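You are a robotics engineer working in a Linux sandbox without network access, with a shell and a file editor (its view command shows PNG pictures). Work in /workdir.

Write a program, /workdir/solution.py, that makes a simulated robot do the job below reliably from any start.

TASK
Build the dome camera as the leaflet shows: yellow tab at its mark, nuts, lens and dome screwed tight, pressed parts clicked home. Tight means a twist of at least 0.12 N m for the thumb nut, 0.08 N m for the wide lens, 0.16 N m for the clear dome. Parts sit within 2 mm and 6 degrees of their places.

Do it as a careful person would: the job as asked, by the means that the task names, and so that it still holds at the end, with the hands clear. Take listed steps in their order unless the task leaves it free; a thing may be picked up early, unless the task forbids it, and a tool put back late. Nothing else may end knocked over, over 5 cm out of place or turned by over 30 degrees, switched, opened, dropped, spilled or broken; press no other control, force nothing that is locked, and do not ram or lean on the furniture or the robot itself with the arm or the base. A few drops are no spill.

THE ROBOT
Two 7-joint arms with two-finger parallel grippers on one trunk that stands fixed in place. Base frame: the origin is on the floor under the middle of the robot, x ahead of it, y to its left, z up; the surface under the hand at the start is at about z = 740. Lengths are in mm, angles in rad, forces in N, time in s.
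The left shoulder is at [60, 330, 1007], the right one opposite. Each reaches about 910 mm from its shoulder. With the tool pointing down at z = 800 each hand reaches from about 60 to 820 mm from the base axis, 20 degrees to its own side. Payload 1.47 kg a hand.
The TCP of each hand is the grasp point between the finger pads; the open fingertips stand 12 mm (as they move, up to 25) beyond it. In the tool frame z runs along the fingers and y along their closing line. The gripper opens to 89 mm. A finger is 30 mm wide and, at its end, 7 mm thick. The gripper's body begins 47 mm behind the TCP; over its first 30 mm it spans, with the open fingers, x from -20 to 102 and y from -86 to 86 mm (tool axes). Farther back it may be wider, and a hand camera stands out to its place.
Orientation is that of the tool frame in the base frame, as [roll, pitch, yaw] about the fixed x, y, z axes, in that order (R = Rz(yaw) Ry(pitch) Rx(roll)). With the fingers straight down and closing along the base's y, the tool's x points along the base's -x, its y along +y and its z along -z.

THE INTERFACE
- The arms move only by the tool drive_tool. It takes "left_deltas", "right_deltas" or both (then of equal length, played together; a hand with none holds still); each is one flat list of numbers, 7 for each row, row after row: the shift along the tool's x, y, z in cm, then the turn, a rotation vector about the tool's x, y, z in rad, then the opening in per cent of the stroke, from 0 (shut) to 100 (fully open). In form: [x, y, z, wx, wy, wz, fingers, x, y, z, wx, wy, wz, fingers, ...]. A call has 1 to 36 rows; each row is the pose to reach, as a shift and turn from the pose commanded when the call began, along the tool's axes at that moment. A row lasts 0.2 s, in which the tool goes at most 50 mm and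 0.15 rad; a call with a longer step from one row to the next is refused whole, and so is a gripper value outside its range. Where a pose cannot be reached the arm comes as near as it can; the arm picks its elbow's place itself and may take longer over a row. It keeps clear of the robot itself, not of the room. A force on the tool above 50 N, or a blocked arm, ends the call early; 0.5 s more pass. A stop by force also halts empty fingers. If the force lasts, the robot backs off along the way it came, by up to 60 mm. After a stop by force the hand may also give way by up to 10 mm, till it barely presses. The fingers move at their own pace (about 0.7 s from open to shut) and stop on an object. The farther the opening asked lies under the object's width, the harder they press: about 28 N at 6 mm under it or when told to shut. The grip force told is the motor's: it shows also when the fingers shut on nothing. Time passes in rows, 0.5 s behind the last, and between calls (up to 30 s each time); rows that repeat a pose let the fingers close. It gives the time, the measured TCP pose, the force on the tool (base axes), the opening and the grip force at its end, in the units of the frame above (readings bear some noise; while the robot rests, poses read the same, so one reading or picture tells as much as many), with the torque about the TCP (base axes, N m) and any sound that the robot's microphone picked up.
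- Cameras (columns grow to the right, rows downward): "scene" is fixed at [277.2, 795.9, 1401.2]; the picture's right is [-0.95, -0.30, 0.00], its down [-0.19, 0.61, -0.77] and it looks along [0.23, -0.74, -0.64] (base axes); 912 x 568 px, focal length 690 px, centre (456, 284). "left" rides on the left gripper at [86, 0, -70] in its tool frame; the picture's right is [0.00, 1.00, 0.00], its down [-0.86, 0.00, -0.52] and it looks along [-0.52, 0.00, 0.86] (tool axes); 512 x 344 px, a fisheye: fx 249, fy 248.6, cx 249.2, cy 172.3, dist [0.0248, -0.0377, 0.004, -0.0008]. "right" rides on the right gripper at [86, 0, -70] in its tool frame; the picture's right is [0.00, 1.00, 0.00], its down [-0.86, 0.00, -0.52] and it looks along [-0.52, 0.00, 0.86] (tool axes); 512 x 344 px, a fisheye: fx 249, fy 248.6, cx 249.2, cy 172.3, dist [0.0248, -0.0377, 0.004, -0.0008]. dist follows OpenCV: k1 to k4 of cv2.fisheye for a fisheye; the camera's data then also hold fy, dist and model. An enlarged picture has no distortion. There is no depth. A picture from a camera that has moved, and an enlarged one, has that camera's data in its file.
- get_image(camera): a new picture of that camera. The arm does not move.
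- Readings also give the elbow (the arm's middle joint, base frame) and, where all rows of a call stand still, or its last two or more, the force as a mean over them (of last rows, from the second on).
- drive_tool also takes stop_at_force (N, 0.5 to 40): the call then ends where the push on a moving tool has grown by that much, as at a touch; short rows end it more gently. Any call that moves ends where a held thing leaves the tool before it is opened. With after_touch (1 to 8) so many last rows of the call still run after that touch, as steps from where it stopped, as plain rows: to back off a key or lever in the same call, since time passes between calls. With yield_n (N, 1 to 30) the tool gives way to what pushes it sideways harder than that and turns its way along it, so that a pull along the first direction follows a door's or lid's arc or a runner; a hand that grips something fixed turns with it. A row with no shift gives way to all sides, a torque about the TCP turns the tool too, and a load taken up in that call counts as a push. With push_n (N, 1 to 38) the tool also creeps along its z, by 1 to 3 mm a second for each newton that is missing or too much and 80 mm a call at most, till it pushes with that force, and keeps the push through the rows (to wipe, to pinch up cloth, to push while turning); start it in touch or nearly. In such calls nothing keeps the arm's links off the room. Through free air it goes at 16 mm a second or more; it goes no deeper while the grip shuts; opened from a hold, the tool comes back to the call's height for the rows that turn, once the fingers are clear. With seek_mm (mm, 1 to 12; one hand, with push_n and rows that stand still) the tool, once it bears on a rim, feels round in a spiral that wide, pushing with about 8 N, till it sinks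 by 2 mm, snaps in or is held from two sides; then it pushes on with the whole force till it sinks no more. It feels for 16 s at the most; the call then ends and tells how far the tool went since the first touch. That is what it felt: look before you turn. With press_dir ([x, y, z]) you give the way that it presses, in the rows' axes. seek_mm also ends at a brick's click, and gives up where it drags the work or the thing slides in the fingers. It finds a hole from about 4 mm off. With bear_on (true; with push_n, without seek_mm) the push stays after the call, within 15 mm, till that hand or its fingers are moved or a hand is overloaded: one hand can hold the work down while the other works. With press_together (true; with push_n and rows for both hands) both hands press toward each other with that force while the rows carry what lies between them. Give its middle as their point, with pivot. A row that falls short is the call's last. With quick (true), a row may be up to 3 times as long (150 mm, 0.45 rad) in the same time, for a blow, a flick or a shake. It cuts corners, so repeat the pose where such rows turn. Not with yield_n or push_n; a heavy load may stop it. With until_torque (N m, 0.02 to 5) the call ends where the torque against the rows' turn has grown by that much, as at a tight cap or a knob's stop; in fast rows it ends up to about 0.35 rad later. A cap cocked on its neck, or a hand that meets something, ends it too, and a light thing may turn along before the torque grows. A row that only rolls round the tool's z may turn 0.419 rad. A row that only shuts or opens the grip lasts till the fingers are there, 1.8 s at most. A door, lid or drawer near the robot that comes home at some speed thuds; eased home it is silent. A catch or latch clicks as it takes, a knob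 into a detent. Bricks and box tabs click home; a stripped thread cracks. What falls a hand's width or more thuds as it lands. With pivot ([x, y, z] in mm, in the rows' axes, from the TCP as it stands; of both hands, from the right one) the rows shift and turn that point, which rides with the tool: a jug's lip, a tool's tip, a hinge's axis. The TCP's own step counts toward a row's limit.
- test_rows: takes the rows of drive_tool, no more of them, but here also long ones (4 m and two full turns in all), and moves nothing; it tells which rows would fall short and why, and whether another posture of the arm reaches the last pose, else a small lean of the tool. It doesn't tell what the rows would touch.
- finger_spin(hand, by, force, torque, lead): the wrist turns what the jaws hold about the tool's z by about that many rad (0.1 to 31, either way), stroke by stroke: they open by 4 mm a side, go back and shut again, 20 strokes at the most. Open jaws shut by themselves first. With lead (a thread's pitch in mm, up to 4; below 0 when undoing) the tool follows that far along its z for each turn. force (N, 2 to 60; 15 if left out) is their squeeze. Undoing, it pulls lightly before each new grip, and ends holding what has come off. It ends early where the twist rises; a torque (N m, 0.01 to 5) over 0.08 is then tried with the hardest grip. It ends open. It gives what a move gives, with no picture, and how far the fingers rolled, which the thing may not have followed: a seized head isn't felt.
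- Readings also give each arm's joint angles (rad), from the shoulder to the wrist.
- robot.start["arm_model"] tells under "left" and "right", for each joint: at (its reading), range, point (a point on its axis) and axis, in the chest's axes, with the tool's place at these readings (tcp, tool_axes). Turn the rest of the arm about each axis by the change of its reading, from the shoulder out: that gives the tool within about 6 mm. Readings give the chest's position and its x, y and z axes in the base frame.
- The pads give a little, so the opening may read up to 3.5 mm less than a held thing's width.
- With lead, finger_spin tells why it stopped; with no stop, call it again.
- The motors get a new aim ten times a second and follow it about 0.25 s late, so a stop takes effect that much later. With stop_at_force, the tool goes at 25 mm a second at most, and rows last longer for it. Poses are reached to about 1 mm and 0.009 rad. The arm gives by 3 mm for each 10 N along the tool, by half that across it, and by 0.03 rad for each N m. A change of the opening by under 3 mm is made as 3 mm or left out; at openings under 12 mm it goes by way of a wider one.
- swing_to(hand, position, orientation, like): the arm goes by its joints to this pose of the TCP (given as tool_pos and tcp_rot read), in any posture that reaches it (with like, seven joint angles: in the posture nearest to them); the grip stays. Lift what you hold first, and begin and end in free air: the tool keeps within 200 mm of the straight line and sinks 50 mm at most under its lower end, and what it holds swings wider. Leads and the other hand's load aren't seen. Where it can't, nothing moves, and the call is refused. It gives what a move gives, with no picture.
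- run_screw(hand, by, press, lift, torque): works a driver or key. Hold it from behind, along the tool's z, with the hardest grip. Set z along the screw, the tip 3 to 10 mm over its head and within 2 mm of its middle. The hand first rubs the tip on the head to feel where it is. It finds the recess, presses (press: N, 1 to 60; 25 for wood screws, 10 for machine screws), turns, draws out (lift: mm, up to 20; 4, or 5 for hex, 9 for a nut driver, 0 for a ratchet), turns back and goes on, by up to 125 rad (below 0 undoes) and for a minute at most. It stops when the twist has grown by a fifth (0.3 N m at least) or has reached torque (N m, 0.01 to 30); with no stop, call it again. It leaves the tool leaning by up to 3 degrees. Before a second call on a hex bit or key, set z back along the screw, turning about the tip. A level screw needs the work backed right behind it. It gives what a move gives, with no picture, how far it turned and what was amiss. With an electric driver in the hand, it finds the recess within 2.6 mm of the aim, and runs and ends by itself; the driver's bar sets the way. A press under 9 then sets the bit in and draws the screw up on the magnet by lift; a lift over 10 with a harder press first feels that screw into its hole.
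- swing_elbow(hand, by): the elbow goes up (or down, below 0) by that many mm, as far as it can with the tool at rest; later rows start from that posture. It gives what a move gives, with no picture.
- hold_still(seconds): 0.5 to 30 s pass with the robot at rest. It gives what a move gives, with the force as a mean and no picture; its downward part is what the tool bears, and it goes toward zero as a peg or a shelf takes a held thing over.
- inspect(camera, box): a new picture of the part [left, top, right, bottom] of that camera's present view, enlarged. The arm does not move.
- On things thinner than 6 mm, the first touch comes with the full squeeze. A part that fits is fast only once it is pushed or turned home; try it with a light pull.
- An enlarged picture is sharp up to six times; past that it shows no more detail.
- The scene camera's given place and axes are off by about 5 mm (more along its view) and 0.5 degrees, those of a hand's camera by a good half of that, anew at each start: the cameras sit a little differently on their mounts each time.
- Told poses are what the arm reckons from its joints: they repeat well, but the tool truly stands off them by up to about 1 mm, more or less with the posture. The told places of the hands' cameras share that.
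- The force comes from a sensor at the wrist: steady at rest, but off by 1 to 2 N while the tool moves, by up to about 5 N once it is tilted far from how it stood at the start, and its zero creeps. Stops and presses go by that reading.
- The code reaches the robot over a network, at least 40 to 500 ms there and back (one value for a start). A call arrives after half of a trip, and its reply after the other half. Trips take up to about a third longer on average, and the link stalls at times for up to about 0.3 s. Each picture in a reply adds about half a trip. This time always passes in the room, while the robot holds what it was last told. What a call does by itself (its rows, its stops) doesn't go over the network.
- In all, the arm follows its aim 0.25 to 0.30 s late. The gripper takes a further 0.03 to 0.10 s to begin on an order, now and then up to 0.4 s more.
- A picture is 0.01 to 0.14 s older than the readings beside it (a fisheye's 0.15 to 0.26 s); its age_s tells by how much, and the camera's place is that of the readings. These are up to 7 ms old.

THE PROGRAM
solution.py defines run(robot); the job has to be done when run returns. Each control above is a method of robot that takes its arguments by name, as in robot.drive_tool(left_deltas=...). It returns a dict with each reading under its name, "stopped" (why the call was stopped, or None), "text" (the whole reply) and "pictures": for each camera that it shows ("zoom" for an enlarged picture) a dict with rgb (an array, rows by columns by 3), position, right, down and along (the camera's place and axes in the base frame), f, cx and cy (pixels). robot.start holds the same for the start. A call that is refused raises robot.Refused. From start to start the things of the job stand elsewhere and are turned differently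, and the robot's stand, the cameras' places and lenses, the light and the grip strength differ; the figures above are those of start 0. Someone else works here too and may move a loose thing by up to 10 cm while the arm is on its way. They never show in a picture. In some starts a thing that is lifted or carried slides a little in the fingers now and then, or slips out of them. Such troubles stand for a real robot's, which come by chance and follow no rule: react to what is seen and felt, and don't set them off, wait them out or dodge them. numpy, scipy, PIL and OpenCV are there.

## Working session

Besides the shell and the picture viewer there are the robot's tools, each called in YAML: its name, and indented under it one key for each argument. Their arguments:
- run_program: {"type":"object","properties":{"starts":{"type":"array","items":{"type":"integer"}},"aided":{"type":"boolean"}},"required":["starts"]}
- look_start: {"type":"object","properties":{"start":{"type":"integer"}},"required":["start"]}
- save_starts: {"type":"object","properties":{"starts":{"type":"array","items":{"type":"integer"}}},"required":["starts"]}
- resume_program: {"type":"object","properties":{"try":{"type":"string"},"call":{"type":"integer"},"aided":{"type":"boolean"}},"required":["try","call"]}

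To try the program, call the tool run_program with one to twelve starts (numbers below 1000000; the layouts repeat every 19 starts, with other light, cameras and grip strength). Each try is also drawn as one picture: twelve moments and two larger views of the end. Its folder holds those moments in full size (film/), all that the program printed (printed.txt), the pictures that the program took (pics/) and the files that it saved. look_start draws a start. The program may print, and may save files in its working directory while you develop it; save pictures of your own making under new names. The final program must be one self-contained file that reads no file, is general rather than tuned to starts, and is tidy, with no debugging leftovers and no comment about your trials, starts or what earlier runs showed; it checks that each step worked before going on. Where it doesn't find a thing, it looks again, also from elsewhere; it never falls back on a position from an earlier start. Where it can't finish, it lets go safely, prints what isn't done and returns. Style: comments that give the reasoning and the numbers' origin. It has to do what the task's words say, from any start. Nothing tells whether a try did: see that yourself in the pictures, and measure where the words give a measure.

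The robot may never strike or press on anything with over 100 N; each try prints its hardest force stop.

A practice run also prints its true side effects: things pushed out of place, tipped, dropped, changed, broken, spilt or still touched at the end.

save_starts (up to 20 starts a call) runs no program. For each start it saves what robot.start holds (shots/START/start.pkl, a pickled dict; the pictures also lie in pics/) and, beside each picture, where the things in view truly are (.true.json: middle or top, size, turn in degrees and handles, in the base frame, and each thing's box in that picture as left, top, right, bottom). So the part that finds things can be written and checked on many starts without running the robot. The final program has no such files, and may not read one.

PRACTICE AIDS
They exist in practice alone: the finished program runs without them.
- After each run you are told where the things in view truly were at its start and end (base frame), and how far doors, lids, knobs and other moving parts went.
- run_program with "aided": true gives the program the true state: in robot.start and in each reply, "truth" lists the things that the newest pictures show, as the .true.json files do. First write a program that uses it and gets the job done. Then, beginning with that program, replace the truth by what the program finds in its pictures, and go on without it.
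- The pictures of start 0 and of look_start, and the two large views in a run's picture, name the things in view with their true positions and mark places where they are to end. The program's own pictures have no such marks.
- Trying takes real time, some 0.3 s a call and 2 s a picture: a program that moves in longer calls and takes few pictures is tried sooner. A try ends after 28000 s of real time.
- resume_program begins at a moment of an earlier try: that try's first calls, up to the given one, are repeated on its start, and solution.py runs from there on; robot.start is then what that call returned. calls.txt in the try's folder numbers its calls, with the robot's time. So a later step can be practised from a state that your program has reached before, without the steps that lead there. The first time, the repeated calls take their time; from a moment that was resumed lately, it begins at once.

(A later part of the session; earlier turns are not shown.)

```bash
cd /workdir; ls; ls src runs; cat mk.sh res.sh
```

```text
__pycache__
ba.py
dev.py
e1.py
e10.py
e11.py
e12.py
e13.py
e14.py
e15.py
e2.py
e3.py
e4.py
e5.py
e6.py
e7.py
e8.py
e9.py
lib.py
mk.sh
mont.py
pics
res.sh
runs
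shots
solution.py
src
start0
sv.py
t1.py
t10.py
t11.py
t12.py
t13.py
t2.py
t3.py
t4.py
t5.py
t6.py
t7.py
t8.py
t9.py
tmp
tools.py
xdev.py
xexp.py
runs:
002_start0
003_start0
004_start0
005_start0
006_start0
007_start0
007_start1
007_start2
007_start3
007_start4
007_start5
007_start6
007_start7
007_start8
007_start9
008_start0
009_start0
010_start0
011_start0
012_start0
013_start0
014_start0
014_start19
014_start38
014_start57
015_start0
015_start38
015_start57
016_start0
017_start0
018_start0
019_start0
020_start0
021_start0
022_start0
023_start0
024_start0
025_start0
026_start0
027_start0
028_start0
029_start0
030_start0
031_start0
032_start0
032_start19
033_start20
033_start21
033_start22
033_start29
033_start30
033_start31
033_start32
033_start33
033_start34
033_start35
033_start36
033_start37

src:
a_head.py
b_geom.py
c_shapes.py
d_hand.py
#!/bin/sh
cd /workdir
cat src/[a-y]*.py "$@" > /workdir/solution.py
python3 -m py_compile solution.py
#!/bin/sh
# res.sh RUN TAG files... : build solution.py with that checkpoint embedded, print the call to resume from
cd /workdir
python3 - "$1" "$2" <<'PY'
import sys,glob,pickle
run=glob.glob('/workdir/runs/%s*'%sys.argv[1])[0]
b=open(run+'/ck_%s.pkl'%sys.argv[2],'rb').read(); d=pickle.loads(b)
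open('/workdir/tmp/ck.py','w').write('CK=%r\n'%b)
print(run.split('/')[-1],[l.strip() for l in open(run+'/calls.txt') if 'hold_still' in l and abs(float(l.split()[1])-d['clock'])<0.25])
PY
shift; shift
./mk.sh tmp/ck.py "$@"
```

```bash
cd /workdir; cat src/a_head.py src/b_geom.py src/c_shapes.py
```

```text
"""Builds the dome camera in the twelve steps of its leaflet."""
import copy
import math
from collections import namedtuple

import cv2
import numpy as np
from scipy.optimize import least_squares
from scipy.spatial.transform import Rotation

# ----------------------------------------------------------------------------------------------
# Frames and pictures
# ----------------------------------------------------------------------------------------------
UP = np.array([0.0, 0.0, 1.0])


def unit(v):
    return v / np.maximum(np.linalg.norm(v, axis=-1, keepdims=True), 1e-12)


def wrap(angle):
    return (angle + math.pi) % math.tau - math.pi


def heading(v):
    return math.atan2(v[1], v[0])


def level(angle):
    return np.array([math.cos(angle), math.sin(angle), 0.0])


def apart(a, b):
    """Distance seen from above."""
    return math.hypot(a[0] - b[0], a[1] - b[1])


def turn(rotvec):
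    return cv2.Rodrigues(np.asarray(rotvec, float))[0]


def turn_of(matrix):
    return Rotation.from_matrix(matrix).as_rotvec()


class Pose:
    """A place and a set of axes; `a * b` is b given in a's frame."""

    def __init__(self, at=(0, 0, 0), axes=None):
        self.at = np.array(at, float)
        self.axes = np.eye(3) if axes is None else axes

    @classmethod
    def upright(cls, at, yaw=0.0):
        return cls(at, turn(yaw * UP))

    def __mul__(self, other):
        return Pose(self.outer(other.at), self.axes @ other.axes)

    def inverse(self):
        return Pose(-self.at @ self.axes, self.axes.T)

    def outer(self, points):
        return np.asarray(points, float) @ self.axes.T + self.at

    def inner(self, points):
        return (np.asarray(points, float) - self.at) @ self.axes

    def shifted(self, by):
        return Pose(self.at + by, self.axes)

    @property
    def yaw(self):
        return heading(self.axes[:, 0])

    @property
    def lean(self):
        return math.acos(min(1.0, abs(self.axes[2, 2])))


class View:
    """An enlarged (undistorted) picture with the pose of its camera."""

    def __init__(self, picture, camera, blinds=()):
        self.rgb = picture["rgb"]
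        self.f = picture["f"]
        self.centre = np.array([picture["cx"], picture["cy"]])
        self.camera = camera
        self.blinds = list(blinds)
        self._smooth = {}

    @property
    def eye(self):
        return self.camera.at

    def project(self, points):
        q = self.camera.inner(points)
        return self.centre + self.f * q[..., :2] / np.maximum(q[..., 2:], 1.0)

    def on_level(self, pixels, z):
        q = (np.asarray(pixels, float) - self.centre) / self.f
        ray = np.concatenate([q, np.ones_like(q[..., :1])], -1) @ self.camera.axes.T
        return self.eye + ray * (z - self.eye[2]) / ray[..., 2:]

    def px_per_mm(self, point):
        return self.f / self.camera.inner(point)[2]

    def holds(self, pixels, margin=3):
        limit = np.array(self.rgb.shape[1::-1]) - 1 - margin
        return ((pixels >= margin) & (pixels <= limit)).all(-1)

    def colours(self, pixels, blur=1.0):
        """The smoothed picture at an array of pixel places (rows x columns x 2)."""
        if blur not in self._smooth:
            self._smooth[blur] = cv2.GaussianBlur(self.rgb.astype(np.float32), (0, 0), blur)
        return cv2.remap(self._smooth[blur], pixels.astype(np.float32), None, cv2.INTER_LINEAR,
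                         borderMode=cv2.BORDER_REPLICATE)

    def behind(self, blinds):
        """The same picture, with more things known to stand in the way."""
        view = copy.copy(self)
        view.blinds = [*self.blinds, *blinds]
        return view

    def sees(self, points, blinds=()):
        clear = self.holds(self.project(points))
        for blind in [*self.blinds, *blinds]:
            clear &= ~blind.hides(self.eye, points)
        return clear


def _span(start, step, low, high):
    """The stretch of t over which start + t * step lies between low and high."""
    step = np.where(np.abs(step) < 1e-9, 1e-9, step)
    a, b = (low - start) / step, (high - start) / step
    return np.minimum(a, b), np.maximum(a, b)


class Box(namedtuple("Box", "pose low high")):
    def hides(self, eye, points):
        start = self.pose.inner(eye)
        enter, leave = _span(start, self.pose.inner(points) - start, np.array(self.low), np.array(self.high))
        return np.maximum(enter.max(-1), 0) < np.minimum(leave.min(-1), 0.995)


class Drum(namedtuple("Drum", "pose radius low high")):
    def hides(self, eye, points):
        start = self.pose.inner(eye)
        step = self.pose.inner(points) - start
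        enter, leave = _span(start[2], step[..., 2], self.low, self.high)
        a = np.maximum((step[..., :2] ** 2).sum(-1), 1e-9)
        b = step[..., :2] @ start[:2]
        root = np.sqrt(np.maximum(b * b - a * (start[:2] @ start[:2] - self.radius ** 2), 0))
        enter, leave = np.maximum(enter, (-b - root) / a), np.minimum(leave, (-b + root) / a)
        return np.maximum(enter, 0) < np.minimum(leave, 0.995)


# ----------------------------------------------------------------------------------------------
# Fitting the outline of a known shape to a picture
# ----------------------------------------------------------------------------------------------
# Each kind of edge gives points on it, its direction there and the side that counts as outside,
# all in the shape's own frame. `sign` is +1 where that side is the brighter one, -1 where it is
# the darker one and 0 where this depends on what lies behind.
class Rim(namedtuple("Rim", "radius z arc sign at", defaults=((-180, 180), 0, (0, 0)))):
    """A level circle; its arc counts in degrees from the side that faces the camera."""

    def points(self, eye):
        first, last = np.radians(self.arc)
        count = int(np.clip(8 * (last - first) * self.radius ** 0.3, 8, 70))
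        angle = heading(eye[:2] - self.at) + first + (last - first) * (np.arange(count) + 0.5) / count
        out = np.stack([np.cos(angle), np.sin(angle), 0 * angle], 1)
        return out * self.radius + (*self.at, self.z), np.cross(UP, out), out


class Flanks(namedtuple("Flanks", "radius low high sign at", defaults=(0, (0, 0)))):
    """The two straight edges that an upright cylinder shows."""

    def points(self, eye):
        to_eye = eye[:2] - self.at
        half = math.acos(min(1.0, self.radius / np.linalg.norm(to_eye)))
        count = 10 if half > 1.0 else 0
        out = np.repeat([level(heading(to_eye) + half), level(heading(to_eye) - half)], count, 0)
        z = np.tile(np.linspace(self.low, self.high, count), 2)
        return out * self.radius + (*self.at, 0) + np.outer(z, UP), np.tile(UP, (2 * count, 1)), out


class Line(namedtuple("Line", "start end out sign", defaults=(0,))):
    def points(self, eye):
        along = np.subtract(self.end, self.start)
        count = 12
        return (np.linspace(self.start, self.end, count), np.tile(unit(along), (count, 1)),
                np.tile(np.array(self.out, float), (count, 1)))


def polygon(corners, z, sign=0, trim=0.15):
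    """The sides of a level polygon, without their rounded ends."""
    corners = np.array([(x, y, z) for x, y in corners], float)
    lines = []
    for a, b in zip(corners, np.roll(corners, -1, 0)):
        out = unit(np.cross(b - a, UP))
        out *= np.sign(out @ (a - corners.mean(0)))
        lines.append(Line(a + trim * (b - a), b - trim * (b - a), out, sign))
    return lines


Shape = namedtuple("Shape", "edges bulk", defaults=((),))  # bulk: (x, y, radius, low, high) drums
Marks = namedtuple("Marks", "points pixels normals signs groups")
Fit = namedtuple("Fit", "pose support count")


def bulk_of(shape, pose, margin=0.0):
    return [Drum(pose * Pose((x, y, 0)), radius + margin, low - margin, high + margin)
            for x, y, radius, low, high in shape.bulk]


def outline(view, shape, pose):
    """The points of a shape's edges that this picture can show."""
    eye = pose.inner(view.eye)
    pieces = [edge.points(eye) for edge in shape.edges]
    points, along, out = (np.concatenate(p) for p in zip(*pieces))
    groups = np.repeat(np.arange(len(pieces)), [len(p[0]) for p in pieces])
    keep = view.sees(pose.outer(points), bulk_of(shape, pose, -0.4))
    points, along, out, groups = points[keep], along[keep], out[keep], groups[keep]
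    pixels = view.project(pose.outer(points))
    normals = unit(view.project(pose.outer(points + 0.1 * along)) - pixels)[:, ::-1] * (1, -1)
    normals *= np.sign(((view.project(pose.outer(points + 0.1 * out)) - pixels) * normals).sum(1))[:, None]
    return Marks(points, pixels, normals, np.array([e.sign for e in shape.edges])[groups], groups)


def contrast(step, signs):
    """How strong a colour step is, given which way its brightness has to go."""
    size = np.linalg.norm(step, axis=-1)
    return np.where(signs * step.sum(-1) < 0, 0.0, size)


def edge_score(view, marks, shifts, blur):
    """How well the outline lies on edges for each of some shifts in the picture (0 to 1)."""
    places = marks.pixels[:, None] + shifts[None]
    across = blur * marks.normals[:, None]
    step = view.colours(places + across, blur) - view.colours(places - across, blur)
    aside = across[..., ::-1] * (1, -1)
    slant = np.linalg.norm(view.colours(places + aside, blur) - view.colours(places - aside, blur), axis=-1)
    size = np.maximum(contrast(step, marks.signs[:, None]) - slant, 0)
    return (size / (size + 10)).mean(0)


def slide_onto(view, shape, pose, reach):
    """Shifts a shape, at its height and by up to `reach` mm, to where its outline fits best."""
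    for _ in range(2):
        marks = outline(view, shape, pose)
        if len(marks.points) < 12:
            return pose
        middle = pose.outer(marks.points.mean(0))
        span = reach * view.px_per_mm(middle)
        pace = max(1.0, round(span / 10) / 2)
        grid = np.arange(-math.ceil(span / pace), math.ceil(span / pace) + 1) * pace
        shifts = np.stack(np.meshgrid(grid, grid), -1).reshape(-1, 2)
        shifts = shifts[np.linalg.norm(shifts, axis=1) <= span + pace]
        best = shifts[np.argmax(edge_score(view, marks, shifts, max(1.0, 0.6 * pace)))]
        pose = pose.shifted(view.on_level(view.project(middle) + best, middle[2]) - middle)
        reach = max(0.8, 0.25 * reach)
    return pose


def trace(view, marks, window):
    """For each point, how far off (px, along its normal) the edge lies, and how strong it is."""
    offsets = np.arange(-math.ceil(2 * window) - 2, math.ceil(2 * window) + 3) / 2
    colours = view.colours(marks.pixels[:, None] + offsets[None, :, None] * marks.normals[:, None])
    size = contrast(colours[:, 2:] - colours[:, :-2], marks.signs[:, None])
    a, b, c = size[:, :-2], size[:, 1:-1], size[:, 2:]
    offsets = offsets[2:-2]
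    # Of several edges in the window, a near one wins over a somewhat stronger far one.
    merit = np.where((b >= a) & (b >= c), b, 0) * np.exp(-0.7 * (offsets / window) ** 2)
    row, best = np.arange(len(b)), merit.argmax(1)
    a, b, c = a[row, best], b[row, best], c[row, best]
    fine = 0.25 * (a - c) / np.minimum(a - 2 * b + c, -1e-6)
    return offsets[best] + np.clip(fine, -0.25, 0.25), np.where(merit[row, best] > 0, b, 0)


def settle(sights, pose, slack, windows=(1.0, 0.6, 0.4, 0.4), prior=None):
    """Least-squares fit of one pose to the edges near the outlines of some (view, shape) pairs.

    `slack` says how far the pose may plausibly lie from `prior` (by default the pose given): mm
    along and rad about the frame's axes. The support is the share of the outline found on an edge.
    """
    prior = prior or pose
    slack = np.array(slack, float)

    def moved(x):
        return Pose(prior.at + x[:3] * slack[:3], turn(x[3:] * slack[3:]) @ prior.axes)

    def misses(x):
        pose = moved(x)
        return np.concatenate([((view.project(pose.outer(marks.points)) - found) * marks.normals).sum(1) / scale
                               for view, marks, found, scale in traced])

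    x = np.r_[pose.at - prior.at, turn_of(pose.axes @ prior.axes.T)] / slack
    for window in windows:
        traced, size, pixel = [], [], []
        for view, shape in sights:
            marks = outline(view, shape, moved(x))
            if len(marks.points):
                scale = view.px_per_mm(moved(x).outer(marks.points.mean(0)))
                offset, strength = trace(view, marks, max(window * scale, 1.5))
                traced.append((view, marks, marks.pixels + offset[:, None] * marks.normals, scale))
                size += list(strength)
                pixel += [1 / scale] * len(strength)
        if len(size) < 12:
            return Fit(moved(x), 0.0, 0)
        size, pixel = np.array(size), np.array(pixel)
        # Neighbouring points share their errors, so each counts as good to 0.25 mm only.
        weight = np.where(size > 1.5, size / (size + 4), 0) / 0.25
        spread = np.maximum(0.25 * window, 0.5 * pixel)
        for _ in range(4):
            miss = misses(x)
            slope = np.stack([misses(x + 1e-3 * e) - miss for e in np.eye(6)], 1) / 1e-3
            trust = weight ** 2 / (1 + (miss / spread) ** 2)
            x = x - np.linalg.solve(slope.T @ (slope * trust[:, None]) + np.eye(6), slope.T @ (trust * miss) + x)
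    on_edge = (size > 1.5) & (np.abs(misses(x)) < np.maximum(0.2, pixel))
    return Fit(moved(x), float(on_edge.mean()), len(on_edge))
# ----------------------------------------------------------------------------------------------
# The kit. Sizes in mm, measured in enlarged pictures of the parts; z counts from a part's foot.
# ----------------------------------------------------------------------------------------------
NEAR, FAR = (-80, 80), (110, 250)
STUDS = [(0.0, 37.5), (-29.55, -23.1), (29.55, -23.1)]
STUD_TOP = 24.5
MIC_SOCKET, CAPSULE_SOCKET, SLOT = (-31.2, 16.9), (31.2, 16.9), (0, -35.3)
BASE = Shape([Rim(55.46, 3.3, NEAR, -1), Rim(51.8, 9.85, (130, 230), -1), Rim(50.22, 9.7, (125, 235), 1),
              *polygon([(0, -46.3), (-6.1, -35.8), (6.1, -35.8)], 3.5),
              *[Rim(1.57, STUD_TOP, at=s) for s in STUDS], *[Flanks(2.4, 16, 23, at=s) for s in STUDS]])
SLEEVE = Shape([Rim(6.41, 10.35), Rim(2.84, 9.7, FAR, 1), Rim(6.58, -0.1, (-60, 60))])
NUT = Shape([Rim(2.9, 11.2, sign=1), Rim(7.5, 10.85, FAR), Rim(7.8, 3.0, (-60, 60))])
CAPSULE = Shape([Rim(6.82, 12.6, FAR), Rim(6.83, 12.45, NEAR, -1), Rim(7.2, 0.25, (-60, 60)), Flanks(6.9, 3, 11)])
MICROPHONE = Shape([Rim(4.53, 13.43, sign=1), Rim(5.39, 13.26, FAR), Rim(5.94, 0.26, (-60, 60))])
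BOARD = Shape([Rim(47.37, 1.72), *[Rim(3.07, 1.93, at=s) for s in STUDS],
               Rim(15.85, 29.57, FAR), Rim(13.17, 25.8, FAR, -1),
               Rim(8.35, 6.97, FAR, -1, MIC_SOCKET), Rim(9.17, 6.95, FAR, 0, CAPSULE_SOCKET)],
              [(0, 0, 16.5, 1.6, 25)])
IR_RING = Shape([Rim(22.36, 1.38, (-110, 110)), Rim(16.53, 0.95, NEAR, 1), Rim(16.94, 7.92, NEAR),
                 Rim(11.4, 14.77, NEAR), Rim(12.72, 13.73, FAR)], [(0, 0, 13, 0, 13)])
LENS = Shape([Rim(14.8, 11.1, FAR, 1), Rim(14.98, -0.2, (-60, 60), 1), Rim(11.39, 12.45), Flanks(14.92, 1, 10, 1)])
SEAL = Shape([Rim(18.31, 9.34), Rim(15.46, 9.17), Rim(18.4, -0.25, NEAR, 1)])
LINER = Shape([Rim(19.49, 22.36), Rim(26.22, 0.5, (-50, 50), 1), Rim(20.96, 23.0, (140, 220), 1)])
HOUSING = Shape([Rim(55.54, 0, (-35, 35)), Rim(55.52, 25.48, (-120, 120)), Rim(25.13, 39.97, (-60, 60), 1)])
DOME = Shape([Rim(29.59, 0, NEAR), Rim(27.38, 9.08), Rim(29.34, 9.0, FAR)])
MODULE = Shape([Rim(12.55, 0, (-50, 50)), Rim(12.47, 7.96, NEAR, 1), Rim(5.36, 19.93, at=(0, 5)),
                *[Line((7 * s, -3, 18.8), (7 * s, 3, 18.8), (s, 0, 0)) for s in (-1, 1)],
                *polygon([(-11.0, -0.4), (-13.3, -0.4), (-11.4, -6.9), (-9.6, -5.8)], 7.5, -1)],
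               [(0, -3, 7, 9, 18.5), (0, 3, 7, 9, 18.5)])


def rectangle(x, y, half_x, half_y):
    return [(x - half_x, y - half_y), (x + half_x, y - half_y), (x + half_x, y + half_y), (x - half_x, y + half_y)]


CARD = Shape([*polygon(rectangle(0, -2.04, 7.87, 2.91), 6.6, -1), *polygon(rectangle(0, -0.1, 10.85, 6.78), 6.1),
              *polygon(rectangle(0, 0, 10.85, 6.97), 0.3)], [(-4, 0, 6.6, 0, 6), (4, 0, 6.6, 0, 6)])
```

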